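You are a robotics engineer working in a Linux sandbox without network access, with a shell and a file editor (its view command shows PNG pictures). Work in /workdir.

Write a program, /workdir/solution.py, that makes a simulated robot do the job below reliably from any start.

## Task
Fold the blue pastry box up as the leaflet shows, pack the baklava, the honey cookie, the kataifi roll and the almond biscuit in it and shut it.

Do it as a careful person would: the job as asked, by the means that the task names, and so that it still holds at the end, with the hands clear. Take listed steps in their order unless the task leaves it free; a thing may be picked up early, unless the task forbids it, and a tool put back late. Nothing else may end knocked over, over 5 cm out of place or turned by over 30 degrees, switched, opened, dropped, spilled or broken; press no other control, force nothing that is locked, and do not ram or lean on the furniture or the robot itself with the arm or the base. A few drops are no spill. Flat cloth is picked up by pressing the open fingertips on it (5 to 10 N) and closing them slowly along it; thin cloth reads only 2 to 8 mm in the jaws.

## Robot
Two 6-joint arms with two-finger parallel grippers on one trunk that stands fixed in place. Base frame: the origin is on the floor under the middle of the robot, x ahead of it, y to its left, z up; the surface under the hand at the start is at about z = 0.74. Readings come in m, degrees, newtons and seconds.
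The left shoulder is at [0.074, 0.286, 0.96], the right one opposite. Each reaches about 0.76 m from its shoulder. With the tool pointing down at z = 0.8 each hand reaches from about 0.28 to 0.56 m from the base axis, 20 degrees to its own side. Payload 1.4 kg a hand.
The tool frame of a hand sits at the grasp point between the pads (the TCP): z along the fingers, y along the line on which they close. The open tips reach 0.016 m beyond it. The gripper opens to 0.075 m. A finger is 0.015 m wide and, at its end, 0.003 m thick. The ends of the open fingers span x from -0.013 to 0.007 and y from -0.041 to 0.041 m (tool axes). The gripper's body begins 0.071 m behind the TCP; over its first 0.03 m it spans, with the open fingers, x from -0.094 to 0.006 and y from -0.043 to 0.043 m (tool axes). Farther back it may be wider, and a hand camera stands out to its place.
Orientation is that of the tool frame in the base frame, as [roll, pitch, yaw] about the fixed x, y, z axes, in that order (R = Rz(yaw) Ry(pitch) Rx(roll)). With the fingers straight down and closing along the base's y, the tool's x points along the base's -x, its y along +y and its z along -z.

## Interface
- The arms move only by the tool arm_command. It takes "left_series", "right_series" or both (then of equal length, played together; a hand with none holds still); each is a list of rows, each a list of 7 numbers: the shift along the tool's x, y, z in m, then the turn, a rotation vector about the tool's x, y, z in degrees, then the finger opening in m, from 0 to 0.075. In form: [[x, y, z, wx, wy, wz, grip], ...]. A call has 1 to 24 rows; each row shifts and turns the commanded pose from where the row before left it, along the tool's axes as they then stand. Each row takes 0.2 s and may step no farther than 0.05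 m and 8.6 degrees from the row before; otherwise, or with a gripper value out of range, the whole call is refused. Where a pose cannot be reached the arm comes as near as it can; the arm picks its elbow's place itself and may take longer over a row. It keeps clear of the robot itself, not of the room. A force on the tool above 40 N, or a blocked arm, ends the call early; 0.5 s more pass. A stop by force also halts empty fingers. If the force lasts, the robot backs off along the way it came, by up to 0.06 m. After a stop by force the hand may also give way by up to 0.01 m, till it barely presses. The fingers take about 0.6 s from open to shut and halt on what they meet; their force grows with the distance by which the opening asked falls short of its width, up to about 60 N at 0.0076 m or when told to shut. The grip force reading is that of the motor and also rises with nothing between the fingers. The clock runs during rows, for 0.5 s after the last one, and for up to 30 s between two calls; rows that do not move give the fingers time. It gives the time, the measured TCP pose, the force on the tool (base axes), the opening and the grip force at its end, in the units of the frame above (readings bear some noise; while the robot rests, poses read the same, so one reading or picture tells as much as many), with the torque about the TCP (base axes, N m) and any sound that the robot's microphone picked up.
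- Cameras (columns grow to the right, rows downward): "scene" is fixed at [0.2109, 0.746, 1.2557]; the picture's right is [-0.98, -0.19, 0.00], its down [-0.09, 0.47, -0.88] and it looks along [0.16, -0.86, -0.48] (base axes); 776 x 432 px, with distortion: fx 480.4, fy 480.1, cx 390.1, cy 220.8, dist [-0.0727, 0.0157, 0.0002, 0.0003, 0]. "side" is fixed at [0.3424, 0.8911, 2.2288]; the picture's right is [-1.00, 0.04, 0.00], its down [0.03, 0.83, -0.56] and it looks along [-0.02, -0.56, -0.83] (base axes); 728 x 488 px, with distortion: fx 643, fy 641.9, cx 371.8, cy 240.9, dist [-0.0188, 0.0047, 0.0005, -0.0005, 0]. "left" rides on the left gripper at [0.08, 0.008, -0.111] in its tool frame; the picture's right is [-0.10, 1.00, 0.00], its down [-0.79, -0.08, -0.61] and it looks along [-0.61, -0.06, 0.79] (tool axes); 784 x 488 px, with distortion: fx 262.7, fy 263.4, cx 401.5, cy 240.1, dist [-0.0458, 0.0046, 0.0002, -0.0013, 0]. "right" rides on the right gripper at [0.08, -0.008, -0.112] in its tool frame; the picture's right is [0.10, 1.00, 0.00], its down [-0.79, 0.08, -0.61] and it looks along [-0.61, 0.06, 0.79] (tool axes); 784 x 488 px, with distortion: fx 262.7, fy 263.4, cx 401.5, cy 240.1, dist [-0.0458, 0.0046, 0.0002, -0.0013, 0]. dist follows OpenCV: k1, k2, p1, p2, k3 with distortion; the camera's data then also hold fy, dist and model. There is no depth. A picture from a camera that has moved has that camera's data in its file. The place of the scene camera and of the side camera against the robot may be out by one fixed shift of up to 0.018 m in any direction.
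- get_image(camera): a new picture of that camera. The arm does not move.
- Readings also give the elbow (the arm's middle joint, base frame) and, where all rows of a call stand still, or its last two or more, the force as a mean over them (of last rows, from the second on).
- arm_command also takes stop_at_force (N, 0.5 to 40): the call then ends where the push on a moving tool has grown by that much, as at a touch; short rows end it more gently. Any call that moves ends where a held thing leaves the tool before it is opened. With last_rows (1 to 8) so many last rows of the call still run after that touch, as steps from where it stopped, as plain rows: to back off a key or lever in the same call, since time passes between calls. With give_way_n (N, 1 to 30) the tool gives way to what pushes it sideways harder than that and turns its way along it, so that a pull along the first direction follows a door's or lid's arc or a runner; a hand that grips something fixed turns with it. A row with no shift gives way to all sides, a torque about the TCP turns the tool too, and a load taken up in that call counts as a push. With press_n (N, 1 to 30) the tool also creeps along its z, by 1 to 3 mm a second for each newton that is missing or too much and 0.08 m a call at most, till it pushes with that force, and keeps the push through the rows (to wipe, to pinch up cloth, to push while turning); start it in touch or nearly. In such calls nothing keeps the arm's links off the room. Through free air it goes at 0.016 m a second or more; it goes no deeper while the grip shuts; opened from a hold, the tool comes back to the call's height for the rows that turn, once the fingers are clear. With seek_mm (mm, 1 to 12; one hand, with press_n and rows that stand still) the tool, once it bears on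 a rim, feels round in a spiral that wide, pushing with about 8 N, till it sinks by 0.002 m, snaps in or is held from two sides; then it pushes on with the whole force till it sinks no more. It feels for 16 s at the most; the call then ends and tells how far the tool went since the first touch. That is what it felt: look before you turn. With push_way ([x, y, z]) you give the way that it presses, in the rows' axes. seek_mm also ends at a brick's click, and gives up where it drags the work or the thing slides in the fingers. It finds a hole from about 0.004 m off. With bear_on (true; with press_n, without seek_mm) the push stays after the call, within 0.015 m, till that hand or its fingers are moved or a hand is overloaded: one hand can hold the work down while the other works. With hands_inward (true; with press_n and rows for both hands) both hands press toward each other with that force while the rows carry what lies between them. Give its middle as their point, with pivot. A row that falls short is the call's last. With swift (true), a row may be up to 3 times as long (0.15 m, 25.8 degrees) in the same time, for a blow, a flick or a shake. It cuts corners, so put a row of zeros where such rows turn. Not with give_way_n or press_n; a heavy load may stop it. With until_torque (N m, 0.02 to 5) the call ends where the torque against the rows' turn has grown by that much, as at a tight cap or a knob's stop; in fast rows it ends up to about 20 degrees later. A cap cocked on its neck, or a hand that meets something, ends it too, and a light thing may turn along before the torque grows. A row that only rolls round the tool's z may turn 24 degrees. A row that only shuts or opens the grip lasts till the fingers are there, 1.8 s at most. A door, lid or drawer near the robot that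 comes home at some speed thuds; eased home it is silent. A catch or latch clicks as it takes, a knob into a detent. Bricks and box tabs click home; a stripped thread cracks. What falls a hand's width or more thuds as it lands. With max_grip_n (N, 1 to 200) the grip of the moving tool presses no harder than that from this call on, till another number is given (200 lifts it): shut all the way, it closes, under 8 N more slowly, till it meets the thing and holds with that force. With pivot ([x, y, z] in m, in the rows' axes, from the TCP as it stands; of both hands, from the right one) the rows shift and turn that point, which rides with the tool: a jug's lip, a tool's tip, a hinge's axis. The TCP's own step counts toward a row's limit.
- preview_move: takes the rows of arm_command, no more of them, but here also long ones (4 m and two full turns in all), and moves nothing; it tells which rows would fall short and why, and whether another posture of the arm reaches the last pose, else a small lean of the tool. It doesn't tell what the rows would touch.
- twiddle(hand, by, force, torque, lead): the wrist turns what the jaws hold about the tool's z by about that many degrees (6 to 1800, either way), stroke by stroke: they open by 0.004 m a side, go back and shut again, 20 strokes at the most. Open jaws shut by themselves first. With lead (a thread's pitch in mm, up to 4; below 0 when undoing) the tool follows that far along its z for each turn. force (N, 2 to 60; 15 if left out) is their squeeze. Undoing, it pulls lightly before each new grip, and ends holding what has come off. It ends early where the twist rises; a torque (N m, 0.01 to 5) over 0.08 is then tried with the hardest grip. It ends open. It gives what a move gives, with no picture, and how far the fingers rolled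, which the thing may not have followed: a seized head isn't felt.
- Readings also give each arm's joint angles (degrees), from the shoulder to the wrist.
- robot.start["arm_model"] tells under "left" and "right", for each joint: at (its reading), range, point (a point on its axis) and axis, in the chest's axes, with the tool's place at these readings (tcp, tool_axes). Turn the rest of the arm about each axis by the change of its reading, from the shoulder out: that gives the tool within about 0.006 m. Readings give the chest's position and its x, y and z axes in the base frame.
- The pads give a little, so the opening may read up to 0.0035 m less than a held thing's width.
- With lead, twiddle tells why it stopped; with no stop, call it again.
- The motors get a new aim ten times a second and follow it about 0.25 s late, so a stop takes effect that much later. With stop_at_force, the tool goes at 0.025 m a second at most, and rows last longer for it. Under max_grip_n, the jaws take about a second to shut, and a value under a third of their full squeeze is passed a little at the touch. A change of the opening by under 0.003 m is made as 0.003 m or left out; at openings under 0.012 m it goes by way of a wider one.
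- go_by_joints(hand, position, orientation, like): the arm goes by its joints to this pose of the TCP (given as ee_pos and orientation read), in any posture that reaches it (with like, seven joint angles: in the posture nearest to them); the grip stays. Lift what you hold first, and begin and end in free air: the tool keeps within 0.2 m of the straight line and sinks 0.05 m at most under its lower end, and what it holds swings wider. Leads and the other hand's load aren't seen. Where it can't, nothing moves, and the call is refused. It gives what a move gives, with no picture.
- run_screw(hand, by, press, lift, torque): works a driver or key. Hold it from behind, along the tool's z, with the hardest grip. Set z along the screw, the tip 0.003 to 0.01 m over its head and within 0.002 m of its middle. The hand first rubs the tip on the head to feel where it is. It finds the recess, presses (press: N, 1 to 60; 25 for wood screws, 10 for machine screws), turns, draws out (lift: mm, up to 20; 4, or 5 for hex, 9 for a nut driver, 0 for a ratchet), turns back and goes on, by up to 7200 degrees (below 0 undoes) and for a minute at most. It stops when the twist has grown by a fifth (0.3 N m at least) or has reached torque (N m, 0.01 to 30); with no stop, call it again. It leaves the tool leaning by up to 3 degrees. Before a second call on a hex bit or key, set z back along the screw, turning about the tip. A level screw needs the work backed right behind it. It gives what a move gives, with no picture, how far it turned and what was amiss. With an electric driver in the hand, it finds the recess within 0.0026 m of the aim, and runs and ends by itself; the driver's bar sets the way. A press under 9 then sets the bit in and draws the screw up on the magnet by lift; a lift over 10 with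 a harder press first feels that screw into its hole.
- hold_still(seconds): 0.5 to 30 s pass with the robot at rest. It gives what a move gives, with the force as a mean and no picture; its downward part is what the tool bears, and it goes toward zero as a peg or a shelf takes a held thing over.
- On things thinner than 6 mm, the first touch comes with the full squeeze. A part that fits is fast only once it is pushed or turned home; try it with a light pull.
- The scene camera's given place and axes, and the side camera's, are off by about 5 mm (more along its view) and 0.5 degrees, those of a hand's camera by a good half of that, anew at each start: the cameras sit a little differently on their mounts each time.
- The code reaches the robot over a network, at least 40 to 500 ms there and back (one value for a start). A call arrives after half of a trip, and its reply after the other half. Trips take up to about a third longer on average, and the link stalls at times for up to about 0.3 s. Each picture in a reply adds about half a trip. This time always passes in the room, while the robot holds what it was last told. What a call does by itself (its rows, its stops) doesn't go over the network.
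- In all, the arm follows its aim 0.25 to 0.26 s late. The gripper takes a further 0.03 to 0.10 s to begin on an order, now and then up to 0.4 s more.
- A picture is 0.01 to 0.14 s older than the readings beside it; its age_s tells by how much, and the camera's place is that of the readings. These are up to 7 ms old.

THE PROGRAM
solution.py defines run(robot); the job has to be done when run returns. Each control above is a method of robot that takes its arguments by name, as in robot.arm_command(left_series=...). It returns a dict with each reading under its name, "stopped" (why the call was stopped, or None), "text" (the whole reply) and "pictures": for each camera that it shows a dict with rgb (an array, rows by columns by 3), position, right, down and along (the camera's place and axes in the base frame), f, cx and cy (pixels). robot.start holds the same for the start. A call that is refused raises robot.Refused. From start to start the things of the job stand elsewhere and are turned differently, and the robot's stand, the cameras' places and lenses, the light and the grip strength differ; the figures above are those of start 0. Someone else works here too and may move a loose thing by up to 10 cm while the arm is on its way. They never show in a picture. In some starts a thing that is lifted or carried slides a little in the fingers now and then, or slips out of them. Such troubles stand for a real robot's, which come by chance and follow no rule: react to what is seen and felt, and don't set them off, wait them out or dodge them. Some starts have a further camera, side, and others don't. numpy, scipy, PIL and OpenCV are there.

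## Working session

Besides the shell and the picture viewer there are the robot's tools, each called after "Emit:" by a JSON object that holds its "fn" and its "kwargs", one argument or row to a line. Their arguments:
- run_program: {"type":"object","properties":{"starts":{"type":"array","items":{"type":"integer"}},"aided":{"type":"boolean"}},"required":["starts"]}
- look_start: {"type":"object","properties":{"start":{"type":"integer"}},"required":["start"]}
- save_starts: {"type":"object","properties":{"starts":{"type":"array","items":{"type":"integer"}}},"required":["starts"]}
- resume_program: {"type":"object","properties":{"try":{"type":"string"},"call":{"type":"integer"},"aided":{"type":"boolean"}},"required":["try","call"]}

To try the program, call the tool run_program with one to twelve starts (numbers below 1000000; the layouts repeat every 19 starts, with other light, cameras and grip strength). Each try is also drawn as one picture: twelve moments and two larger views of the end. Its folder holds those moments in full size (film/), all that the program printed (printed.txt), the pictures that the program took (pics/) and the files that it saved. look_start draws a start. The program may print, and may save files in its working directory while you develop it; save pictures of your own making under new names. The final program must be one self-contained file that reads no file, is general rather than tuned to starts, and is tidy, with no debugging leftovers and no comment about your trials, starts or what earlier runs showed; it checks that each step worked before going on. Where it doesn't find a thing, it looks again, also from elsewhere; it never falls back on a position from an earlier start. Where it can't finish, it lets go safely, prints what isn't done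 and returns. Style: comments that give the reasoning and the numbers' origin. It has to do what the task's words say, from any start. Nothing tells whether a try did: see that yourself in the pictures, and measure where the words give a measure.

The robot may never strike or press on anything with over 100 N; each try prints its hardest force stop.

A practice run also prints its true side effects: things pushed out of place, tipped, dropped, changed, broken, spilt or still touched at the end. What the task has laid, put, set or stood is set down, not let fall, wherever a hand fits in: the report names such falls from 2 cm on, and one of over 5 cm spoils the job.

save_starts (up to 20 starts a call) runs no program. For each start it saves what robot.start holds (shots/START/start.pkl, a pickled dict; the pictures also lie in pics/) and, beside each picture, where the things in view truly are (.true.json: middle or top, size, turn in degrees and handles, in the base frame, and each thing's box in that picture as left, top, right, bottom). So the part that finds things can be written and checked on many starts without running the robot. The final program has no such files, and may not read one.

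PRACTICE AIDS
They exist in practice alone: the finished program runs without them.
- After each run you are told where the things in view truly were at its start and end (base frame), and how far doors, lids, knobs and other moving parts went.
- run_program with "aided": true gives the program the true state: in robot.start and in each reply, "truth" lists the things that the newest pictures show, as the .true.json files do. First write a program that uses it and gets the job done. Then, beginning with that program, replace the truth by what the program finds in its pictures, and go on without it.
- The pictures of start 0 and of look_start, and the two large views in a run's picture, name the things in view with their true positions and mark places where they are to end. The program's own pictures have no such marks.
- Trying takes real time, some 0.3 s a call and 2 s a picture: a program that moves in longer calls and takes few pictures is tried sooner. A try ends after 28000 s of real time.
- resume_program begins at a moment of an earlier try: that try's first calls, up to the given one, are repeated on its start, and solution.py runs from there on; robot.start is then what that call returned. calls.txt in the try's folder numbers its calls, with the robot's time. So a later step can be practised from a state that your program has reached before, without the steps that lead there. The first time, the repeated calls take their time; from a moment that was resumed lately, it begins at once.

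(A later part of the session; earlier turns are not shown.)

```bash
cd /workdir/src && cat p1_arms.py
```

```text
"""Fold the blue pastry box, pack the four pastries in it and shut it.

The arms are soft and their readings are degrees off, so the program first
calibrates both against the flat blank, whose outline is known. From then on
it keeps a jointed model of the carton, fits it to the hand cameras' pictures
after every fold, and repeats a fold that did not take.

Lengths are in m, forces in N and angles in degrees unless a name says rad.
Places on the carton are (u, v, z) from the middle of its floor: u to the right
end, v towards the lid, z up. Moves are written for the right hand and end;
the left hand's are their mirror image.
"""
import itertools
import re
from collections import namedtuple
from functools import partial

import cv2
import numpy as np
from scipy import ndimage
from scipy.spatial.distance import cdist
from scipy.spatial.transform import Rotation


class Trouble(Exception):
    """A step did not go as planned."""


# ---------------------------------------------------------------- geometry

U, V, Z = np.eye(3)
DOWN = np.diag([-1.0, 1.0, -1.0])       # fingers down, closing along the base's y


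def exp(vector):
    return cv2.Rodrigues(np.asarray(vector, float))[0]


def log(matrix):
    return Rotation.from_matrix(matrix).as_rotvec()


def rot(axis, degrees):
    return exp(np.radians(degrees) * axis)


def cos_sin(degrees):
    return np.cos(np.radians(degrees)), np.sin(np.radians(degrees))


def skew(a):
    return np.array([[0, -a[2], a[1]], [a[2], 0, -a[0]], [-a[1], a[0], 0]])


def wrap(degrees, period=360):
    return (degrees + period / 2) % period - period / 2


def steps(start, end, size):
    """Even steps of at most that size, without the start and with the end."""
    return np.linspace(start, end, max(1, int(abs(end - start) / size + 0.999)) + 1)[1:]


def tool(yaw=0, pitch=0, roll=0):
    """A hand's attitude in the base frame. At yaw 0 its camera is on the robot's
    side; pitch leans it towards its camera and roll towards one finger."""
    return rot(Z, yaw) @ rot(V, -pitch) @ rot(U, roll) @ DOWN


def lean(yaw=0, pitch=0, roll=0):
    """As tool(), in the carton's frame: yaw 0 closes along u, yaw 90 along v."""
    return rot(Z, 90) @ tool(yaw, pitch, roll)


def face(yaw, roll, pitch):
    """As lean(), but the fingers' flat faces stay parallel to a level crease."""
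    return lean(yaw, 0, roll) @ rot(V, -pitch)


# -------------------------------------------------------------------- arms

JOINTS = [0, 1, 3, 4, 5, 6]             # the readings' third joint never moves
LINK_WEIGHTS = 9.81 * np.array([1.24, 0.85, 0.46, 0.35, 0.55])

# How this type of arm gives way, from shoulder to wrist, measured against the
# hand cameras: the motors' stiffness (N m/rad), the bending behind the encoders
# (rad/N m), the gears' play (rad) and the lag by friction (rad).
STIFFNESS = np.array([80, 80, 80, 10, 10, 10.0])
BENDING = np.array([0, 0.002, 0.0015, 0.012, 0.013, 0.01])
PLAY = np.array([0.003, 0.0005, 0.0005, 0.001, 0.001, 0.001])
LAG = np.radians([0.22, 0.7, 0.45, 0.45, 0.38, 0.36])

# The expected size of what calibration finds: joint offsets, the shoulder's
# shift and turn, the camera's shift and turn, further bending, further play.
ARM_SPREAD = np.r_[0.03, 0.04, 0.04, 0.06, 0.05, 0.04, [0.012] * 6, [0.003] * 3,
                   [0.005] * 3, [0.001] * 3, [0.004] * 3, [0.002] * 6]

GIVE = 15                               # a hand's attitude may be out by this much at a joint limit
PAD = (-0.002, 0, 0.007)                # the middle of the fingers' grip, tool axes

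# The robot keeps these balls off its own trunk, as preview_move shows: their
# middles in tool axes, and radii. They cover the camera, fingers, motor and body.
GUARD = np.array([(0.095, 0, -0.121, 0.021), (0, 0, 0, 0.058), (-0.044, 0, -0.12, 0.04)]
                 + [(x, y, -0.061, 0.038) for x in (-0.08, -0.005) for y in (-0.042, 0.042)])


def guard_balls(p, R):
    return p + GUARD[:, :3] @ R.T


def trunk_room(balls):
    """How far the guard's balls are from the trunk's slab (front x 0.152, top z 0.855)."""
    ahead, above = balls[..., 0] - 0.152, balls[..., 2] - 0.855
    outside = np.hypot(np.maximum(ahead, 0), np.maximum(above, 0))
    return (outside + np.minimum(np.maximum(ahead, above), 0) - GUARD[:, 3]).min(-1)


def reading_pose(reply, name):
    turn = Rotation.from_euler('xyz', reply[name + '_orientation'], degrees=True)
    return np.array(reply[name + '_ee_pos']), turn.as_matrix()


def camera_axes(picture):
    a, _, b = np.linalg.svd(np.array([picture[k] for k in ('right', 'down', 'along')]).T)
    return a @ b


class Arm:
    """One arm's kinematics, as read and as calibrated, and what it was last told."""

    def __init__(self, start, side):
        self.side, self.name = side, 'right' if side > 0 else 'left'
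        model, chest = start['arm_model'][self.name], np.array(start['chest axes'])
        self.q0 = np.radians(model['at'])[JOINTS]
        self.limits = np.radians(model['range'])[JOINTS]
        self.points = np.array(model['point'])[JOINTS] @ chest + start['chest position']
        axes = np.array(model['axis'])[JOINTS] @ chest
        self.axes = axes / np.linalg.norm(axes, axis=1)[:, None]
        a, _, b = np.linalg.svd((np.array(model['tool_axes']) @ chest).T)
        self.tcp0 = np.array(model['tcp']) @ chest + start['chest position'], a @ b
        p, R = reading_pose(start, self.name)
        picture = start['pictures'][self.name]
        self.mount = R.T @ (picture['position'] - p), R.T @ camera_axes(picture)
        self.errors = np.zeros(len(ARM_SPREAD))
        self.q, self.heading = None, np.zeros(6)
        self.read(start)
        self.restart(start)

    def chain(self, q):
        """The TCP's pose by the readings, and a point and axis of each joint."""
        R, t, points, axes = np.eye(3), np.zeros(3), [], []
        for point, axis, angle in zip(self.points, self.axes, q - self.q0):
            points.append(R @ point + t)
            axes.append(R @ axis)
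            R = R @ exp(axis * angle)
            t = points[-1] - R @ point
        return R @ self.tcp0[0] + t, R @ self.tcp0[1], np.array(points), np.array(axes)

    def jacobian(self, q, at=None):
        p, _, points, axes = self.chain(q)
        return np.vstack([np.cross(axes, (p if at is None else at) - points).T, axes.T])

    def weight_torques(self, q):
        p, R, P, axes = self.chain(q)
        middles = np.vstack([(P[1:4] + P[2:5]) / 2, P[5], p + R @ [-0.04, 0, -0.1]])
        torques = np.zeros(6)
        for j in range(1, 6):
            moment = LINK_WEIGHTS[j - 1:] @ (middles[j - 1:] - P[j])
            torques[j] = axes[j, 1] * moment[0] - axes[j, 0] * moment[1]
        return torques

    def true_pose(self, q, heading, exerted=0):
        """Where the TCP really is at these readings; heading tells on which side
        of its play each joint lies, exerted the torques with which they push."""
        e = self.errors
        bent = (BENDING + e[18:24]) * (self.weight_torques(q) - exerted) - (PLAY + e[24:]) * heading
        p, R = self.chain(q + e[:6] + bent)[:2]
        turn = exp(e[9:12])
        return self.points[0] + e[6:9] + turn @ (p - self.points[0]), turn @ R

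    def camera(self, q, heading, exerted=0):
        p, R = self.true_pose(q, heading, exerted)
        return (p + R @ (self.mount[0] + self.errors[12:15]),
                R @ exp(self.errors[15:18]) @ self.mount[1])

    def camera_slopes(self, q, heading):
        """How the camera's pose changes with each of the calibrated errors."""
        t, R = self.camera(q, heading)[0], self.true_pose(q, heading)[1]
        J = self.jacobian(q + self.errors[:6], t)
        shoulder = np.eye(6)
        shoulder[:3, 3:] = -skew(t - self.points[0])
        return np.hstack([J, shoulder, np.kron(np.eye(2), R), J * self.weight_torques(q), -J * heading])

    def within(self, q, degrees):
        return np.clip(q, self.limits[:, 0] + np.radians(degrees), self.limits[:, 1] - np.radians(degrees))

    def solve(self, way, q):
        """The readings near q that truly give this waypoint, and the degrees left to
        the nearest joint limit. At a limit the hand's attitude gives way, not its
        place, and the margin is minus the degrees by which it does."""
        weights = np.repeat([1, 0.02], 3)
        for _ in range(30):
            p, R = self.true_pose(q, self.heading)
            p = p + R @ way.offset()
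            miss, J = np.r_[way.point - p, log(way.turn @ R.T)], self.jacobian(q, p) * weights[:, None]
            for _ in range(2):          # the second time without the joints that are at a limit
                step = np.linalg.solve(J.T @ J + 1e-5 * np.eye(6), J.T @ (weights * miss))
                J[:, abs(self.within(q + 1e-3 * step, 3) - q) < 1e-12] = 0
            q, last = self.within(q + step * 0.4 / max(0.4, abs(step).max()), 3), q
            if abs(q - last).max() < 5e-4:
                break
        room = min((q - self.limits[:, 0]).min(), (self.limits[:, 1] - q).min())
        return q, np.degrees(room - np.linalg.norm(miss[3:]) - 50 * np.linalg.norm(miss[:3])) - 3

    def read(self, reply):
        """The angles come in tenths of a degree; the finer TCP reading refines them."""
        q = np.radians(reply[self.name + '_joint angles'])[JOINTS]
        J, miss = self.jacobian(q)[:3], reply[self.name + '_ee_pos'] - self.chain(q)[0]
        q = q + np.linalg.solve(J.T @ J + np.eye(6) / 36, J.T @ miss)
        if self.q is not None:
            self.heading = np.clip(self.heading + (q - self.q) / 0.004, -1, 1)
        self.q, self.width = q, reply[self.name + '_gripper_width']
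        self.squeeze = reply[self.name + '_gripper_force']
        self.force = np.array(reply[self.name + '_contact_force'])

    def restart(self, reply):
        """Go on from the measured pose, as the robot itself does after a stop."""
        self.told, self.aim = reading_pose(reply, self.name), self.q
        self.lead = self.exerted = np.zeros(6)
        self.way = Way(self, *self.true_pose(self.q, self.heading),
                       np.clip(self.width, 0, 0.075), spot=(0, 0, 0))

    def order(self, way, q):
        """The pose to ask for: beyond the aim by the joints' lag, and by as much as
        the arm gives way under the force that it is to exert."""
        self.lead = np.clip(self.lead + 8 * (q - self.aim), -LAG, LAG)
        self.aim, self.way = q, way
        self.exerted = self.jacobian(q).T @ np.r_[way.force, np.cross(way.turn @ way.offset(), way.force)]
        q = q + self.lead + self.exerted * (1 / STIFFNESS + BENDING)
        return self.chain(self.within(q, 1.3))[:2]      # the robot keeps 1 degree off its limits

    def miss(self):
        """From where the hand should be to where it is."""
        p, R = self.true_pose(self.q, self.heading, self.exerted)
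        return p + R @ self.way.offset() - self.way.point


class Way:
    """A waypoint: a spot of the hand is at a point and pushes there with a force.

    The spot is on the inner face of finger -1 or +1, or midway between them (0);
    unless given, it is at the fingers' lowest corner. The way there takes at
    least so many rows."""

    def __init__(self, arm, point, turn, gap, finger=0, force=(0, 0, 0), spot=None, rows=1):
        self.arm, self.turn, self.gap, self.finger = arm, turn, gap, finger
        self.point, self.force = np.array(point, float), np.array(force, float)
        self.spot, self.rows = spot, rows

    def but(self, **changes):
        return Way(**{**vars(self), **changes})

    def offset(self):
        spot = self.spot
        if spot is None:        # the tip is 9 mm wide, with corners of 2 mm radius
            down = -self.turn[2] * [1, 0, 1]
            down /= np.linalg.norm(down)
            spot = [0.0015 + np.clip(0.02 * down[0], -0.003, 0.003), 0, 0.014] + 0.002 * down
        return spot + self.finger * self.gap / 2 * V

    def tcp(self):
        return self.point - self.turn @ self.offset()

    def after(self, last):
        """The rows that lead here: at most 45 mm, 8 degrees and 4 N each."""
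        start = last.tcp() + last.turn @ last.but(finger=self.finger, spot=self.spot).offset()
        turn, shift, push = log(self.turn @ last.turn.T), self.point - start, self.force - last.force
        sizes = [np.linalg.norm(a) / b for a, b in (
            (shift, 0.045), (self.tcp() - last.tcp(), 0.045), (turn, np.radians(8)), (push, 4))]
        count = max(self.rows, int(max(sizes) + 0.9999))
        return [self.but(point=start + shift * t, turn=exp(turn * t) @ last.turn, rows=1,
                         gap=last.gap + (self.gap - last.gap) * t, force=last.force + push * t)
                for t in np.arange(1, count + 1) / count]


def trace(arm, ways):
    """The rows through these waypoints with their joint angles, and the least margin."""
    path, least = [(arm.way, arm.aim)], 180
    for way in ways:
        for row in way.after(path[-1][0]):
            q, margin = arm.solve(row, path[-1][1])
            path.append((row, q))
            least = min(least, margin)
            if least < -GIVE:
                break
    return path[1:], least


class Rig:
    """Moves both arms along waypoints and takes pictures."""

    def __init__(self, robot):
        self.robot, self.clicks, self.astray, self.carrying = robot, 0, False, False
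        self.arms = {side: Arm(robot.start, side) for side in (1, -1)}
        self.script = None              # in a rehearsal, it gathers the rows and nothing moves

    def take(self, reply):
        self.reply = reply
        for arm in self.arms.values():
            arm.read(reply)
        self.clicks += ''.join(re.findall('heard:.*', reply['text'])).count('click')

    def wait(self, seconds):
        if self.script is None:
            self.take(self.robot.hold_still(seconds=seconds))

    def move(self, *ways, **options):
        """Each hand goes through its own of these waypoints, both at the same time."""
        paths, pressing = {}, []
        for arm in self.arms.values():
            own = [way for way in ways if way.arm is arm]
            if max(np.linalg.norm(way.force) for way in [arm.way, *own]) > 5:
                pressing.append('(%s hand)' % arm.name)
            if own:
                paths[arm], margin = trace(arm, own)
                if self.script is not None:
                    self.script += [(way.point, guard_balls(*arm.order(way, q))) for way, q in paths[arm]]
                elif margin < -GIVE:
                    raise Trouble('the %s arm cannot reach' % arm.name)
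        count, done, stops = max(map(len, paths.values())), 0, 0
        while done < count and self.script is None:
            index = self.play(paths, done, count, options)
            done, stop = index[-1] + 1, self.reply['stopped']
            if stop:
                # Both hands are slack now. They take up their aims again if a flap only slid
                # out of the fingers, or the force peaked in a hand that was meant to press.
                for arm in self.arms.values():
                    paths.setdefault(arm, [(arm.way, arm.aim)])
                    arm.restart(self.reply)
                row, stops = re.search(r'row (\d+)', stop), stops + 1
                if self.carrying or stops > 4 or not row or not any(why in stop for why in ['left the tool', *pressing]):
                    raise Trouble('a move was stopped')
                done = index[min(int(row.group(1)), len(index)) - 1]
            elif 'out of reach' in self.reply['text']:
                self.astray = True
                for arm in self.arms.values():
                    arm.restart(self.reply)
                raise Trouble('an arm fell short')

    def play(self, paths, first, count, options):
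        """Sends one call's worth of the paths and tells each row's place in them."""
        series, index = {arm: [] for arm in paths}, []
        for i in range(first, count):
            if len(index) > 18:         # leaves room to split the next row up
                break
            shifts = {}
            for arm, path in paths.items():
                (p0, R0), gap = arm.told, arm.way.gap
                p, R = arm.order(*path[min(i, len(path) - 1)])
                while trunk_room(guard_balls(p, R)) < 0:    # giving way here keeps the robot's aim known
                    p = p + 0.001 * U
                arm.told, shifts[arm] = (p, R), (R0.T @ (p - p0), log(R0.T @ R), gap)
            parts = 1 + int(max(max(np.linalg.norm(shift) / 0.049, np.linalg.norm(turn) / np.radians(8.5))
                                for shift, turn, _ in shifts.values()))
            for j in range(parts):
                index.append(i)
                for arm, (shift, turn, gap) in shifts.items():
                    gap = np.clip(gap + (arm.way.gap - gap) * (j + 1) / parts, 0, 0.075)
                    series[arm].append(np.r_[exp(-turn * j / parts) @ shift / parts,
                                             np.degrees(turn) / parts, gap].tolist())
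        self.take(self.robot.arm_command(**{arm.name + '_series': rows for arm, rows in series.items()},
                                         **options))
        return index

    def regain(self):
        """Rows count from the robot's own aim, which is not known exactly once an arm
        has fallen short. A move by joints, in free air, sets it anew."""
        for arm in self.arms.values() if self.astray else ():
            p, R = arm.told
            self.take(self.robot.go_by_joints(
                hand=arm.name, position=p.tolist(), like=np.insert(np.degrees(arm.aim), 2, 0).tolist(),
                orientation=Rotation.from_matrix(R).as_euler('xyz', degrees=True).tolist()))
        self.astray = False
```

```bash
cd /workdir/src && cat p2_carton.py p3_survey.py
```

```text
# ------------------------------------------------------------------ carton

HALF_CARD = 0.0008                      # the board is 1.6 mm thick


def end_panel(name, side):
    return '%s %s' % ('right' if side > 0 else 'left', name)


def list_panels():
    """For each panel its parent, a point and the direction of its crease, and its
    outline in the flat blank, as measured in rectified pictures of it."""
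    def whole(half):
        return half + [(-u, v) for u, v in half[::-1]]

    panels = {
        'floor': (None, (0, 0.0535), -U, whole([(0.1005, -0.0535), (0.1005, 0.0535)])),
        'front': ('floor', (0, -0.0535), -U, whole([(0.0983, -0.0535), (0.0983, -0.1031)])),
        'back': ('floor', (0, 0.0535), U, whole([(0.0983, 0.0535), (0.0983, 0.1034)])),
        'lid': ('back', (0, 0.1034), U, whole([(0.0925, 0.1034), (0.0925, 0.2079)])),
        'tuck': ('lid', (0, 0.2079), U, whole([(0.088, 0.2079), (0.0876, 0.2348), (0.082, 0.2458),
                                               (0.0709, 0.2522)]))}
    ear = [(0.0983, 0.0555), (0.1473, 0.058), (0.1473, 0.086), (0.1223, 0.1002), (0.0983, 0.1016)]
    ends = {
        'outer': ('floor', [(0.1005, -0.0535), (0.1508, -0.0535), (0.1508, 0.0535), (0.1005, 0.0535)]),
        'top': ('outer', [(0.1508, -0.052), (0.1556, -0.052), (0.1556, 0.052), (0.1508, 0.052)]),
        'inner': ('top', [(0.1556, -0.0513), (0.2041, -0.048), (0.2041, 0.048), (0.1556, 0.0513)]),
        'front ear': ('front', [(u, -v) for u, v in ear]),
        'back ear': ('back', ear),
        'wing': ('lid', [(0.0925, 0.1055), (0.1008, 0.1073), (0.1115, 0.1148), (0.1212, 0.1268),
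                         (0.1339, 0.1509), (0.1337, 0.1888), (0.0925, 0.2034)])}
    for side in (1, -1):
        for name, (parent, outline) in ends.items():
            panels[end_panel(name, side)] = (parent if parent in panels else end_panel(parent, side),
                                             (side * outline[0][0], 0), -side * V,
                                             [(side * u, v) for u, v in outline])
    return panels


PANELS = list_panels()
NAMES = list(PANELS)
OUTLINES = [np.c_[outline, np.zeros(len(outline))] for *_, outline in PANELS.values()]


def edge_samples():
    """Points every 5 mm along all panels' edges, the edges' directions and panels."""
    points, along, owner = [], [], []
    for i, outline in enumerate(OUTLINES):
        for a, b in zip(outline, np.roll(outline, -1, 0)):
            length = np.linalg.norm(b - a)
            count = int(length / 0.005)
            for t in (np.arange(count) + 0.5) / max(count, 1):
                points.append(a + (b - a) * t)
                along.append((b - a) / length)
                owner.append(i)
    return np.array(points), np.array(along), np.array(owner)


def carried_by():
    """Row i marks the creases that move panel i."""
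    moved = np.eye(len(NAMES), dtype=bool)
    for i, (parent, *_) in enumerate(PANELS.values()):
        if parent:
            moved[i] |= moved[NAMES.index(parent)]
    return moved


EDGE_POINTS, EDGE_ALONG, EDGE_OWNER = edge_samples()
CARRIED = carried_by()


class Carton:
    """The carton's place on the table and the angle of each crease. The floor's
    angle is how far the whole has tipped back over its rear edge."""

    def __init__(self, place, yaw, angles=None):
        self.place, self.yaw = np.array(place, float), yaw
        self.angles = dict(angles or dict.fromkeys(NAMES, 0.0))

    def copy(self):
        return Carton(self.place, self.yaw, self.angles)

    def pose(self):
        return np.r_[self.place[:2], self.yaw]

    @property
    def axes(self):
        """Yaw 0 has the lid pointing away from the robot."""
        return rot(Z, self.yaw - 90)

    def frames(self):
        """The shift and turn that take each panel from the flat blank to its place."""
        frames = {None: (self.place + HALF_CARD * Z, self.axes)}
        for name, (parent, (u, v), axis, _) in PANELS.items():
            (p, R), hinge = frames[parent], np.array([u, v, 0])
            turned = R @ rot(axis, self.angles[name])
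            frames[name] = p + (R - turned) @ hinge, turned
        return [frames[name] for name in NAMES]

    def corners(self):
        return [p + outline @ R.T for (p, R), outline in zip(self.frames(), OUTLINES)]

    def edges(self):
        """Points every 15 mm along the panels' edges, as (u, v, z)."""
        shifts, turns = (np.array(part)[EDGE_OWNER] for part in zip(*self.frames()))
        return (shifts + np.einsum('nij,nj->ni', turns, EDGE_POINTS) - self.place)[::3] @ self.axes


# ---------------------------------------------------------------- pictures

# Sections of a finger: their z, their span in x and their thickness, in tool axes.
FINGER = [(0.016, (-0.003, 0.006), 0.003), (-0.01, (-0.013, 0.007), 0.009), (-0.05, (-0.045, 0.007), 0.03),
          (-0.07, (-0.06, 0.007), 0.022)]


class View:
    """A hand camera's picture, freed of distortion and sorted by colour."""

    def __init__(self, robot, arm):
        picture = robot.get_image(camera=arm.name)['pictures'][arm.name]
        self.arm, self.q, self.heading, self.exerted = arm, arm.q, arm.heading, arm.exerted
        self.width, self.slack = arm.width, 1 + np.linalg.norm(arm.way.force) / 6
        self.lens = np.array([[picture['f'], 0, picture['cx']], [0, picture['fy'], picture['cy']], [0, 0, 1]])
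        self.rgb = cv2.undistort(picture['rgb'], self.lens, np.array(picture['dist'], float))
        self.locate()

    def locate(self):
        self.place, self.axes = self.arm.camera(self.q, self.heading, self.exerted)

    def project(self, points):
        inside = (points - self.place) @ self.axes
        return inside[..., :2] / np.maximum(inside[..., 2:], 0.01) @ self.lens[:2, :2] + self.lens[:2, 2]

    def colours(self):
        """Per pixel: how blue it is (the card reads about +0.2, wood -0.25 and grey
        things -0.1), its brightness against the wood's, red less blue, red less green."""
        rgb = cv2.GaussianBlur(self.rgb.astype(np.float32), (0, 0), 0.7)
        total, warmth = rgb.sum(2), rgb[..., 0] - rgb[..., 2]
        blue = -warmth / (total + 30)
        wood = total[blue < -0.18]
        colours = np.dstack([blue, total / (np.median(wood) if wood.size > 1000 else 300), warmth, rgb[..., 0] - rgb[..., 1]])
        return colours * (self.own_hand() == 0)[..., None]

    def own_hand(self):
        """A mask of the gripper in its own picture, where it may shine like the wood."""
        parts = [[(x, y, z) for x in (-0.093, 0.008) for y in (-0.046, 0.046) for z in (-0.12, -0.062)]]
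        for side in (1, -1):
            parts += [[(x, side * (self.width / 2 + y), z) for z, xs, thick in FINGER[i:i + 2] for x in xs for y in (0, thick)]
                      for i in range(len(FINGER) - 1)]
        mask, (place, axes) = np.zeros(self.rgb.shape[:2], np.uint8), self.arm.mount
        for corners in parts:
            inside = (np.array(corners) - place) @ axes
            pixels = inside[:, :2] / inside[:, 2:] @ self.lens[:2, :2] + self.lens[:2, 2]
            cv2.fillConvexPoly(mask, cv2.convexHull(pixels.astype(np.int32)), 1)
        return mask


def is_card(colours):
    return colours[..., 0] > 0.03


def is_wood(colours):
    return colours[..., 0] < -0.18


def is_background(colours):
    """Wood, or anything light; the hands are dark grey and may hide the card."""
    return is_wood(colours) | ((colours[..., 0] < 0) & (colours[..., 1] > 0.6))


def sample(image, pixels):
    pixels = pixels.astype(np.float32)
    return cv2.remap(image, pixels[..., 0], pixels[..., 1], cv2.INTER_LINEAR)


def silhouette(carton, view, shrink=1):
    mask = np.zeros(view.rgb[::shrink, ::shrink].shape[:2], np.uint8)
    for corners in carton.corners():
        pixels = np.clip(view.project(corners) / shrink, -4000, 4000)
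        cv2.fillConvexPoly(mask, np.round(pixels * 8).astype(np.int32), 1, shift=3)
    return mask


class Fit:
    """Fits the carton's outline to the border between blue and background.

    The unknowns are the carton's x, y and yaw, its crease angles, and each
    camera's own error; each has a prior of the given spread."""

    def __init__(self, carton, views, shift, yaw, angles, camera=(0.0007, 0.15)):
        self.carton, self.views = carton.copy(), views
        self.colours = [view.colours() for view in views]
        self.evidence = [(is_card(c) * 1.0 - is_background(c))[::4, ::4] for c in self.colours]
        self.spread = np.r_[shift, shift, np.radians(yaw), np.radians([angles[n] for n in NAMES]),
                            np.kron([view.slack for view in views], np.repeat([camera[0], np.radians(camera[1])], 3))]
        self.moved = np.zeros(len(self.spread))

    def apply(self, step):
        self.moved = self.moved + step
        self.carton.place[:2] += step[:2]
        self.carton.yaw += np.degrees(step[2])
        for name, change in zip(NAMES, step[3:]):
            self.carton.angles[name] += np.degrees(change)
        for view, change in zip(self.views, step[len(NAMES) + 3:].reshape(-1, 6)):
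            view.place, view.axes = view.place + change[:3], exp(change[3:]) @ view.axes

    def overlap(self):
        """Blue pixels less background pixels within the outline, at quarter size."""
        return sum(float((silhouette(self.carton, view, 4) * evidence).sum())
                   for view, evidence in zip(self.views, self.evidence))

    def scan(self, unknown, changes):
        """Tries these changes of one unknown and keeps the one that overlaps best."""
        unit, scores = np.eye(len(self.spread))[unknown], []
        for change in changes:
            self.apply(unit * change)
            scores.append(self.overlap() - 8 * min(abs(self.moved[unknown] / self.spread[unknown]), 3))
            self.apply(-unit * change)
        self.apply(unit * changes[np.argmax(scores)])

    def narrow(self, shift, yaw, angle):
        """Centres the priors on what the scans found, with these spreads at most."""
        self.moved[:] = 0
        limits = np.r_[shift, shift, np.radians([yaw] + [angle] * len(NAMES))]
        self.spread[:len(limits)] = np.minimum(self.spread[:len(limits)], limits)

    def outline(self, index):
        """The outline's points in a view, their outward normals, and how far they
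        move along these with each unknown."""
        view, frames = self.views[index], self.carton.frames()
        shifts, turns = (np.array(part)[EDGE_OWNER] for part in zip(*frames))
        points = shifts + np.einsum('nij,nj->ni', turns, EDGE_POINTS)
        # Cut edges show the brown flutes, so the blue ends with the near face.
        normal = turns[:, :, 2]
        points += HALF_CARD * normal * np.sign(((view.place - points) * normal).sum(1))[:, None]
        pixels = view.project(points)
        along = view.project(points + 1e-3 * np.einsum('nij,nj->ni', turns, EDGE_ALONG)) - pixels
        out = along[:, ::-1] * [1, -1] / (np.linalg.norm(along, axis=1)[:, None] + 1e-9)
        mask = silhouette(self.carton, view).astype(np.float32)
        cover = sample(mask, pixels[:, None] + out[:, None] * np.array([[-7], [-3], [3], [7]]))
        out *= np.where(cover[:, 2] > cover[:, 1], -1, 1)[:, None]
        inside = (points - view.place) @ view.axes
        keep = ((abs(cover[:, 1] - cover[:, 2]) > 0.9) & (abs(cover[:, 0] - cover[:, 3]) > 0.9)
                & (inside[:, 2] > 0.03) & (abs(pixels / mask.shape[::-1] - 0.5) < 0.485).all(1))
        points, pixels, out, inside = points[keep], pixels[keep], out[keep], inside[keep]
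        scaled = out @ view.lens[:2, :2] / inside[:, 2:]
        pull = np.c_[scaled, -(scaled * inside[:, :2]).sum(1) / inside[:, 2]] @ view.axes.T
        slopes = np.zeros((len(points), len(self.spread)))
        slopes[:, :2] = pull[:, :2]
        slopes[:, 2] = np.cross(points - self.carton.place, pull)[:, 2]
        for i, ((p, R), (_, (u, v), axis, _)) in enumerate(zip(frames, PANELS.values())):
            moment = np.cross(points - p - R @ [u, v, 0], pull) @ (R @ axis)
            slopes[:, i + 3] = moment * CARRIED[EDGE_OWNER[keep], i]
        first = len(NAMES) + 3 + 6 * index
        slopes[:, first:first + 6] = -np.c_[pull, np.cross(points - view.place, pull)]
        return pixels, out, slopes

    def borders(self, index, pixels, out, reach):
        """How far out from each point the nearest true border lies (NaN if none)."""
        offsets = np.arange(-int(reach.max()) - 3, int(reach.max()) + 3.1, 0.5)
        line = sample(self.colours[index], pixels[:, None] + out[:, None] * offsets[:, None])
        distance = abs(offsets[6:-6]) / reach[:, None]
        rise = (line[:, 7:-5, 2] - line[:, 5:-7, 2]) * (1 - 0.4 * distance)
        rise *= is_card(line[:, :-12]) & is_background(line[:, 12:]) & (distance <= 1)
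        best = rise.argmax(1)
        ramp = line[np.arange(len(best))[:, None], best[:, None] + np.arange(13), 2]
        low, high = ramp[:, :2].mean(1)[:, None], ramp[:, -2:].mean(1)[:, None]
        found = offsets[best] - 0.25 + 0.5 * np.clip((high - ramp) / np.maximum(high - low, 1), 0, 1).sum(1)
        return np.where(rise.max(1) > 4, found, np.nan)

    def refine(self, shares=(1, 0.7, 0.45, 0.3, 0.15, 0.07, 0, 0)):
        """Each round searches a smaller share of the prior's range (3 to 45 pixels)."""
        prior = np.diag(self.spread ** -2.0)
        for share in shares:
            rows = [np.zeros((0, len(self.spread) + 2))]
            for index in range(len(self.views)):
                pixels, out, slopes = self.outline(index)
                if len(pixels):
                    reach = np.clip(2.5 * share * np.linalg.norm(slopes * self.spread, axis=1), 3, 45)
                    rows.append(np.c_[self.borders(index, pixels, out, reach), reach, slopes])
            rows = np.vstack(rows)
            rows = rows[np.isfinite(rows[:, 0])]
            found, scale, slopes = rows[:, 0], rows[:, 1] / 4, rows[:, 2:]
            step = np.zeros(len(self.spread))
            for _ in range(4):          # neighbours share their errors: count four as one
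                weights = 0.25 / (scale ** 2 + (found - slopes @ step) ** 2)
                self.information = slopes.T @ (slopes * weights[:, None])
                step = np.linalg.solve(self.information + prior, slopes.T @ (weights * found) - prior @ self.moved)
            self.apply(step)
        self.matches = int((abs(found - slopes @ step) < 1.2).sum())
        self.doubt = np.sqrt(np.diag(np.linalg.inv(self.information + prior)))
        return self

    def misfit(self):
        """The share of the outline's area that is plainly background, or that is
        blue just outside it. Pastries in the folded box and the lid's print do not count."""
        wrong = area = 0
        inside = np.array(list(itertools.product((-0.09, 0.09), (-0.05, 0.05), (0, 0.033))))
        exempt = [self.carton.place + inside @ self.carton.axes.T, self.carton.corners()[NAMES.index('lid')]]
        for view, evidence in zip(self.views, self.evidence):
            mask = silhouette(self.carton, view, 4)
            core, rim, ring = (f(mask, np.ones((n, n))) > 0 for f, n in
                               ((cv2.erode, 3), (cv2.dilate, 3), (cv2.dilate, 9)))
            area += (core & (evidence != 0)).sum()
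            for corners in exempt[:int(self.carton.angles['tuck'] > 45) + int(self.carton.angles['lid'] > 20)]:
                core &= cv2.fillConvexPoly(0 * mask, cv2.convexHull((view.project(corners) / 4).astype(np.int32)), 1) == 0
            wrong += (core & (evidence < 0)).sum() + (ring & ~rim & (evidence > 0)).sum()
        return (wrong + 1) / (area + 1)


# ------------------------------------------------- calibration and the table

CELL = 0.005                            # of the table's map
GRID = np.stack(np.meshgrid(np.arange(0, 0.9, CELL), np.arange(-0.7, 0.7, CELL), indexing='ij'), -1)


def on_table(view, image, height):
    """An image's values at the map's cells, and which cells the view covers."""
    points = np.dstack([GRID, np.full(GRID.shape[:2], height)])
    pixels = view.project(points)
    covered = (abs(pixels / image.shape[1::-1] - 0.5) < 0.49).all(2) & ((points - view.place) @ view.axes[:, 2] > 0.03)
    return sample(image, pixels), covered


def paint(polygons, origin, shape):
    """A map of this shape with the polygons filled in."""
    mask = np.zeros(shape, np.uint8)
    for corners in polygons:
        cells = (corners[:, :2] - origin)[:, ::-1] / CELL
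        cv2.fillConvexPoly(mask, np.round(cells * 8).astype(np.int32), 1, shift=3)
    return mask


def find_blank(views, height):
    """Slides and turns the blank's outline over the blue seen on the table."""
    votes = np.zeros(GRID.shape[:2], np.float32)
    for view in views:
        colours, covered = on_table(view, view.colours(), height)
        votes += covered * (is_card(colours) * 1.0 - is_background(colours))
    best, half = (0, None), 54
    for yaw in range(-180, 180, 5):
        shape = paint(Carton((0, 0, 0), yaw).corners(), -half * CELL, (2 * half + 1,) * 2)
        scores = cv2.matchTemplate(np.pad(np.clip(votes / 2, -1, 1), half), shape.astype(np.float32), cv2.TM_CCORR)
        cell = np.unravel_index(scores.argmax(), scores.shape)
        if scores.max() / shape.sum() > max(best[0], 0.35):
            best = scores.max() / shape.sum(), Carton([*GRID[cell], height], yaw)
    return best[1]


class Calibration:
    """Finds both arms' errors from pictures of the flat blank.

    Each picture gives its camera's pose against the blank. The errors, the
    table's height and the blank's places are then solved for together."""

    def __init__(self, arms):
        self.arms, self.height = arms, 0.74
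        self.cartons, self.sights = [], []

    def add(self, carton, views, doubt):
        """Takes in views of the blank at one place; doubt is how far off (m and degrees)
        the cameras may be so far. Tells whether most of each camera's views agreed."""
        self.cartons.append(carton)
        for share in (1, 0.4):          # what failed is tried again with the better calibration
            for view in views:
                if not any(view is sight[0] for sight in self.sights):
                    self.sight(carton, view, share * doubt[0], share * doubt[1])
            misses = self.solve()
            self.sights = [sight for sight, miss in zip(self.sights, misses) if miss < 100]
        agreed = [view.arm.side for view, seen, *_ in self.sights if seen is carton]
        return min(agreed.count(1), agreed.count(-1)) >= 0.3 * len(views)

    def sight(self, carton, view, shift, turn):
        view.locate()
        fit = Fit(carton, [view], 0.4 * shift, 0.4 * turn, dict.fromkeys(NAMES, 0.2), (shift, turn))
        for unknown, size in 2 * list(enumerate([shift, shift, np.radians(turn)])):
            fit.scan(unknown, np.linspace(-2, 2, 13) * size)
        fit.moved[:] = 0
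        if fit.refine().misfit() < 0.04 and fit.matches > 70:
            # The model of the arm leaves about 0.4 mm and 0.12 degrees unexplained.
            noise = np.linalg.inv(fit.information[-6:, -6:] + np.eye(6)) + np.diag(np.repeat([4e-4, 2e-3], 3) ** 2)
            self.sights.append((view, carton, fit.carton.axes.T @ (view.place - fit.carton.place),
                                fit.carton.axes.T @ view.axes, np.linalg.inv(np.linalg.cholesky(noise))))

    def solve(self):
        """Returns each sight's squared miss, in units of its noise."""
        count = len(ARM_SPREAD)
        prior = np.r_[ARM_SPREAD, ARM_SPREAD, 0.01, np.ones(3 * len(self.cartons))] ** -2.0
        for patience in (1e4, 300, 40, 15, 15):
            now = np.r_[self.arms[1].errors, self.arms[-1].errors, self.height - 0.74, np.zeros(3 * len(self.cartons))]
            matrix, vector, misses = np.diag(prior), -prior * now, []
            for view, carton, place, axes, whiten in self.sights:
                view.locate()
                miss = whiten @ np.r_[carton.place + carton.axes @ place - view.place,
                                      log(carton.axes @ axes @ view.axes.T)]
                slopes = np.zeros((6, len(prior)))
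                first, own = count * (view.arm.side < 0), 2 * count + 1 + 3 * self.cartons.index(carton)
                slopes[:, first:first + count] = view.arm.camera_slopes(view.q, view.heading)
                slopes[:3, [own, own + 1, 2 * count]] = -np.eye(3)
                slopes[:, own + 2] = -np.r_[np.cross(Z, carton.axes @ place), Z]
                misses.append(miss @ miss)
                slopes, weight = whiten @ slopes, 1 / (1 + misses[-1] / patience)
                matrix, vector = matrix + weight * slopes.T @ slopes, vector + weight * slopes.T @ miss
            step = np.linalg.solve(matrix, vector)
            self.arms[1].errors += step[:count]
            self.arms[-1].errors += step[count:2 * count]
            self.height += step[2 * count]
            for carton, (x, y, yaw) in zip(self.cartons, step[2 * count + 1:].reshape(-1, 3)):
                carton.place = np.r_[carton.place[:2] + [x, y], self.height]
                carton.yaw += np.degrees(yaw)
        for arm in self.arms.values():
            arm.way = Way(arm, *arm.true_pose(arm.aim, arm.heading), arm.way.gap, spot=(0, 0, 0))
        return misses


class Table:
    """How far each cell of the table is from the things that have to stay put."""

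    def __init__(self, views, carton):
        bare = seen = 0
        for view in views:
            view.locate()
            colours, covered = on_table(view, view.colours(), carton.place[2])
            bare = bare + (covered & is_wood(colours))
            seen = seen + (covered & (is_card(colours) | is_background(colours)))
        # A tall thing hides other cells in each view; only its foot is never wood.
        free = (bare > 0.3 * seen) | (cv2.dilate(paint(carton.corners(), GRID[0, 0], seen.shape), np.ones((5, 5))) > 0)
        things = ndimage.binary_closing(ndimage.binary_opening(~free, np.ones((3, 3))), np.ones((9, 9)))
        # The blank may overhang the table's near edge, but not reach the robot's trunk.
        edge = np.argmax(free[:, abs(GRID[0, :, 1]) < 0.5].mean(1) > 0.7)
        things[:edge + 6] = False
        things[GRID[..., 0] < 0.08] = True
        self.room = CELL * (ndimage.distance_transform_edt(~things) - ndimage.distance_transform_edt(things))

    def clearance(self, points, poses):
        """The least room around these points of the carton, in each of these poses.
        Raised points have more, as the leaflet leans back by 15 degrees."""
        least = np.zeros(poses.shape[:-1])
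        for yaw in np.unique(poses[..., 2]):
            turned = poses[..., 2] == yaw
            places = poses[turned][:, None, :2] + (points @ rot(Z, yaw - 90).T)[:, :2]
            cells = np.clip(np.round((places - GRID[0, 0]) / CELL).astype(int), 0, np.array(self.room.shape) - 1)
            least[turned] = (self.room[cells[..., 0], cells[..., 1]] + 0.25 * points[:, 2]).min(1)
        return least

    def route(self, carton, goal):
        """Poses from the carton's to the goal that keep 2 cm clear where they can."""
        goal = pose_cell(goal)
        cost = 1 + (np.maximum(0.02 - self.clearance(carton.edges(), POSES), 0) / 0.005) ** 2
        cost += (np.maximum(abs(POSES[..., 0] - 0.39) - 0.04, 0) / 0.05) ** 2       # the hands' best reach
        total = np.full(cost.shape, np.inf)
        for _ in range(150):
            total[goal] = 0
            total = cost + ndimage.minimum_filter(total, 3, mode=('nearest', 'nearest', 'wrap'))
        total[goal] = 0
        cells = [pose_cell(carton.pose())]
        moves = np.array(list(np.ndindex(3, 3, 3))) - 1
        while cells[-1] != goal:
            near = cells[-1] + moves
            near = np.c_[np.clip(near[:, :2], 0, np.array(cost.shape[:2]) - 1), near[:, 2] % cost.shape[2]]
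            left = abs(wrap(POSES[tuple(near.T)] - POSES[goal]) / POSE_STEP).sum(1)
            cells.append(tuple(near[np.argmin(total[tuple(near.T)] + 0.01 * left)]))
        return [POSES[cell] for cell in cells[1:] or cells]


POSE_STEP = np.array([0.01, 0.01, 5])
POSES = np.stack(np.meshgrid(np.arange(0.2, 0.6, 0.01), np.arange(-0.2, 0.205, 0.01), np.arange(-180, 180, 5),
                             indexing='ij'), -1)     # the carton's x, y and yaw


def pose_cell(pose):
    distance = abs(wrap(POSES - pose) / POSE_STEP).sum(3)
    return np.unravel_index(distance.argmin(), distance.shape)
```

```bash
cd /workdir/src && cat p4_bench.py
```

```text
# --------------------------------------------- looking at and sliding the carton

class Hand:
    """Makes one hand's waypoints from places on the carton, mirrored for the left."""

    def __init__(self, arm, carton):
        self.arm, self.side, self.carton = arm, arm.side, carton

    def way(self, point, turn, gap=0, finger=0, force=(0, 0, 0), **more):
        axes = self.carton.axes * [self.side, 1, 1]
        return Way(self.arm, self.carton.place + axes @ point, axes @ turn * [1, self.side, 1],
                   gap, finger * self.side, axes @ force, **more)

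    def here(self, shift=(0, 0, 0), force=(0, 0, 0), **changes):
        axes, way = self.carton.axes * [self.side, 1, 1], self.arm.way
        return way.but(point=way.point + axes @ shift, force=axes @ force, **changes)

    def over_table(self, x, out, height, attitude, middle=0):
        """A waypoint in the base frame, so far out to the hand's own side."""
        mirror = np.diag([1, self.side, 1])
        return Way(self.arm, (x, middle - self.side * out, self.carton.place[2] + height),
                   mirror @ tool(*attitude) @ mirror, 0.075)

    def press(self, point, turn, force, gap=0, top=0.03):
        """Down onto a point, slowly for the last 8 mm, then bearing on it."""
        way = self.way(point, turn, gap)
        return [way.but(point=way.point + top * Z), way.but(point=way.point + 0.008 * Z),
                way.but(rows=2), way.but(force=-force * Z)]


# Poses for calibration as (x, out, height, attitude): first from high up, to see
# the whole table, then low down in the attitudes that the folds need.
HIGH_POSES = [(0.33, 0.14, 0.23, (0, 0, 0)), (0.36, 0.14, 0.19, (60, 12, 0)), (0.42, 0.2, 0.2, (25, 25, -20)),
              (0.42, 0.34, 0.19, (0, 12, 0)), (0.34, 0.22, 0.21, (-35, 0, 10))]
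LOW_POSES = [(0.33, 0.135, 0.11, (45, 10, 0)), (0.38, 0.13, 0.07, (0, 5, 5)), (0.39, 0.14, 0.07, (0, 25, 25)),
             (0.42, 0.15, 0.09, (0, 40, 0)), (0.4, 0.18, 0.09, (20, 10, -10)), (0.38, 0.11, 0.08, (90, 35, 0)),
             (0.41, 0.12, 0.11, (110, 30, -35)), (0.36, 0.12, 0.12, (80, 35, 15))]

TABLE_FRICTION = 0.6                    # of the card on the wood
GOOD_FIT = 0.04                         # a true fit leaves 1 or 2 % of the outline unexplained


class Bench:
    """Knows where the carton is and how it is folded, and slides it about."""

    def __init__(self, robot):
        self.robot, self.rig = robot, Rig(robot)
        self.wait, self.shapes = self.rig.wait, []
        self.calibration = Calibration(self.rig.arms)
        self.carton, self.table, self.overview = Carton((0.39, 0, self.calibration.height), 0), None, []
        self.hands = {side: Hand(arm, self.carton) for side, arm in self.rig.arms.items()}
        self.angles, self.tipped = self.carton.angles, False
        self.rigid = set()              # the creases that locked ends hold square

    def move(self, *ways, **options):
        self.shapes.append(self.carton.edges())
        self.rig.move(*ways, **options)

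    def views(self, poses=(), middle=0):
        """Both cameras' pictures from each of these poses, or from where they are."""
        views = []
            if pose:
                self.move(*[hand.over_table(*pose, middle) for hand in self.hands.values()])
            views += [View(self.robot, arm) for arm in self.rig.arms.values()]
        return views

    def calibrate(self, poses, middle, doubt):
        """Calibrates on the flat blank; tries again if it is not found or was moved meanwhile."""
        for attempt in range(3):
            views = self.views([(x + 0.02 * attempt, *rest) for x, *rest in poses], middle)
            blank = find_blank(views, self.calibration.height)
            if blank and self.calibration.add(blank, views, doubt):
                self.carton.place, self.carton.yaw = blank.place.copy(), blank.yaw
                return views
        raise Trouble('the flat blank was not found')

    def survey(self):
        self.overview = self.calibrate(HIGH_POSES, 0, (0.02, 4))
        self.table = Table(self.overview, self.carton)

    def fit(self, views, loose, reach):
        """Fits the carton to the pictures, about so far from its last place; the loose
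        creases may have any angle. Keeps a good fit, and returns the misfit."""
        for view in views:
            view.locate()
        self.angles.update(dict.fromkeys(self.rigid, 90))
        spreads = {**dict.fromkeys(NAMES, 3), **dict.fromkeys([*self.rigid, 'floor'], 0.3), **dict.fromkeys(loose, 30)}
        fit = Fit(self.carton, views, reach, 400 * reach, spreads)
        for _ in range(1 if reach < 0.005 else 3):
            for unknown in range(3):
                fit.scan(unknown, np.linspace(-2, 2, 17) * fit.spread[unknown])
            for name in loose:
                fit.scan(NAMES.index(name) + 3, np.radians([0, *np.arange(-48, 103, 6) - fit.carton.angles[name]]))
        fit.narrow(0.004, 1.5, 6)
        misfit = max(fit.refine().misfit(), 2 * GOOD_FIT * (fit.matches < 40))
        if misfit < GOOD_FIT:
            self.carton.place, self.carton.yaw = fit.carton.place, wrap(fit.carton.yaw)
            self.angles.update(fit.carton.angles)
        return misfit

    def glance(self, *loose):
        """Corrects the model from where the hands are, if they see enough of the carton,
        and breaks the step off if what they see is plainly different."""
        if self.rig.script is None:
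            views = self.views()
            misfit = self.fit(views, loose, 0.004)
            if misfit > GOOD_FIT and min(misfit, self.fit(views, loose, 0.01)) > 4 * GOOD_FIT:
                raise Trouble('the carton has shifted')

    def inspect(self, *loose):
        """Looks at the carton from beside and above it, where the hands are clear of it in
        any state. If it does not fit, it is sought up to 14 cm around and in any shape."""
        x, middle = max(self.carton.place[0] - 0.04, 0.3), np.clip(self.carton.place[1], -0.1, 0.1)
        views = self.views([(x + 0.05, 0.21, 0.18, (60, 10, 0)), (x, 0.19, 0.18, (0, 5, 0))], middle)
        tilts = [0] + [self.angles['back']] * int(20 < self.angles['back'] < 60)    # the lid's weight may tip it
        every = [name for name in NAMES[1:] if name in loose or name not in self.rigid]
        for reach, free in ((0.008, loose), (0.025, loose), (0.008, every), (0.07, loose), (0.04, every)):
            for tilt in tilts:
                self.angles['floor'], self.tipped = tilt, tilt > 0
                misfit = self.fit(views, ['floor'] * int(self.tipped) + list(free), reach)
                self.angles['floor'] = 0        # each step begins by pressing it flat
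                if misfit < GOOD_FIT:
                    return
        raise Trouble('the carton is not where or as it should be')

    def rehearse(self, action, x, yaw):
        """Plans an action for the carton in this pose, without moving. Returns the guard's
        balls and the places that fingertips and panels take, all as (u, v, z)."""
        states = [vars(thing) for thing in (self.carton, *self.rig.arms.values())] + [self.angles]
        saved, self.shapes = [dict(state) for state in states], []
        self.carton.place, self.carton.yaw, self.rig.script = np.array([x, 0, self.carton.place[2]]), yaw, []
        action()
        tips, balls = ((np.array(part) - self.carton.place) @ self.carton.axes for part in zip(*self.rig.script))
        for state, before in zip(states, saved):
            state.update(before)
        self.rig.script = None
        return balls, np.unique(np.round(np.vstack([*self.shapes, tips[tips[:, 2] < 0.04]]) / CELL), axis=0) * CELL

    def place(self, action, yaws, farthest, slope):
        """Slides the carton to where the hands can do this action. Their joints allow it
        between two yaws and up to an x that shrinks by slope for each degree. They must
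        clear the trunk, and the carton is to clear the other things as far as it can."""
        allowed = POSES[:, 13:-13, (POSES[0, 0, :, 2] >= yaws[0]) & (POSES[0, 0, :, 2] <= yaws[1])].reshape(-1, 3)
        for attempt in range(10):
            poses = np.vstack([allowed, self.carton.pose()])
            x, y, yaw = poses.T
            balls, points = self.rehearse(action, np.clip(x[-1], 0.3, farthest), np.clip(yaw[-1], *yaws))
            cramped = np.zeros(len(poses))
            for near, turn in np.unique(poses[:, ::2], axis=0):
                room = trunk_room(balls @ rot(Z, turn - 90).T + [near, 0, self.carton.place[2]]).min()
                cramped[(x == near) & (yaw == turn)] = max(0.003 - room, 0)
            stretched = np.maximum(x - farthest + slope * yaw, 0) + 0.002 * abs(yaw - np.clip(yaw, *yaws))
            score = (np.minimum(self.table.clearance(points, poses), 0.018) - 3 * cramped - 0.8 * stretched
                     - 0.05 * abs(x - 0.39) - 0.0001 * abs(yaw) - 0.04 * abs(y))
            goal = poses[np.argmax(score - 0.0002 * abs(wrap(poses - poses[-1]) / POSE_STEP).sum(1))]
            if score[-1] > score.max() - 0.005 - 0.002 * attempt or (abs(wrap(goal - poses[-1]) / POSE_STEP) < 0.35).all():
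                return
            self.slide(self.table.route(self.carton, goal))
            self.inspect()
        raise Trouble('the carton cannot be slid into place')

    def tracks(self, hand, cartons):
        """For each spot and attitude, a fingertip's places on these cartons while in reach.
        It presses down on a flat panel, or else against the outside of a locked end."""
        attitudes, force = [(90, 12, 0), (90, 25, 0), (0, 25, 0)], -8 * Z - 3 * U * bool(self.rigid)
        if end_panel('outer', hand.side) in self.rigid:
            spots, attitudes, force = [(0.103, -0.035, 0.035)], [(90, 40, 0)], -3 * U
        elif self.angles[end_panel('outer', hand.side)] > 25:
            spots = [(0.05, -0.015, 0.002)]
        elif self.angles['back'] > 5:
            spots = [(u, v, 0.002) for u, v in ((0.18, 0), (0.18, 0.03), (0.18, -0.03), (0.14, 0.03))]
        else:
            spots = [(side * u, v, 0.002) for side in (1, -1)
                     for u, v in ((0.17, 0), (0.115, -0.072), (0.11, 0.075), (0.09, 0.165), (0.04, 0.215), (0.04, -0.07))]
        tracks = []
        for spot, attitude in itertools.product(spots, attitudes):
            track, q = [], hand.arm.aim
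            for carton in cartons:
                way = Hand(hand.arm, carton).way(spot, DOWN, force=force).but(turn=hand.over_table(0, 0, 0, attitude).turn)
                q, margin = hand.arm.solve(way, q)
                if margin < 0 or trunk_room(guard_balls(*hand.arm.chain(q)[:2])) < 0.005:
                    break
                track.append(way)
            tracks.append(track)
        return tracks

    def slide(self, route):
        """Both hands press a fingertip on the carton and take it along the route as far
        as they get in one stroke. One hand alone would slip before the carton turned.
        Far apart and upright is best: a slanted fingertip jams one way and slips the other."""
        cartons = [self.carton] + [Carton((x, y, self.carton.place[2]), yaw) for x, y, yaw in route[:13]]
        best = (0, None)
        for pair in itertools.product(*[self.tracks(self.hands[side], cartons) for side in (1, -1)]):
            apart = np.array([left.point[1] - right.point[1] for right, left in zip(*pair)])
            count = int(np.cumprod(apart > 0.18).sum())
            merit = count + apart[:count].min() - sum(track[0].turn[2, 2] for track in pair) / 2 if count > 1 else 0
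            if merit > best[0]:
                best = merit, [track[:count] for track in pair]
        if not best[1]:
            raise Trouble('the hands do not reach the carton')

        def clear(way, share, height=0):        # backed off against the way that it presses
            off = -0.008 * way.force / np.linalg.norm(way.force)
            return way.but(point=way.point + share * off + height * Z, force=(0, 0, 0), rows=2)

        down, along, ends = [], [], [track[-1] for track in best[1]]
        for first, *rest in best[1]:
            down += [clear(first, 2, 0.085), clear(first, 2, 0.015), clear(first, 1)]
            along += [clear(first, 0), first.but(rows=2)]
            for last, way in zip([first] + rest, rest):
                ahead = (way.point - last.point) / max(np.linalg.norm(way.point - last.point), 0.008)
                along.append(way.but(force=way.force + TABLE_FRICTION * (0.7 - way.force[2]) * ahead, rows=2))
        self.move(*down)
        self.move(*along)
        for _ in range(2):              # the soft wrists trail by what friction takes beyond that
            short = [(end.point - end.arm.way.point - end.arm.miss()) * [1, 1, 0] for end in ends]
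            if 0.003 < np.linalg.norm(short, axis=1).max() < 0.025:
                self.move(*[end.arm.way.but(point=end.arm.way.point + more) for end, more in zip(ends, short)])
        self.move(*[way for end in ends for way in (end.but(rows=2), clear(end, 0), clear(end, 1), clear(end, 2, 0.085))])
        self.carton.place, self.carton.yaw = cartons[len(rest)].place, cartons[len(rest)].yaw
```

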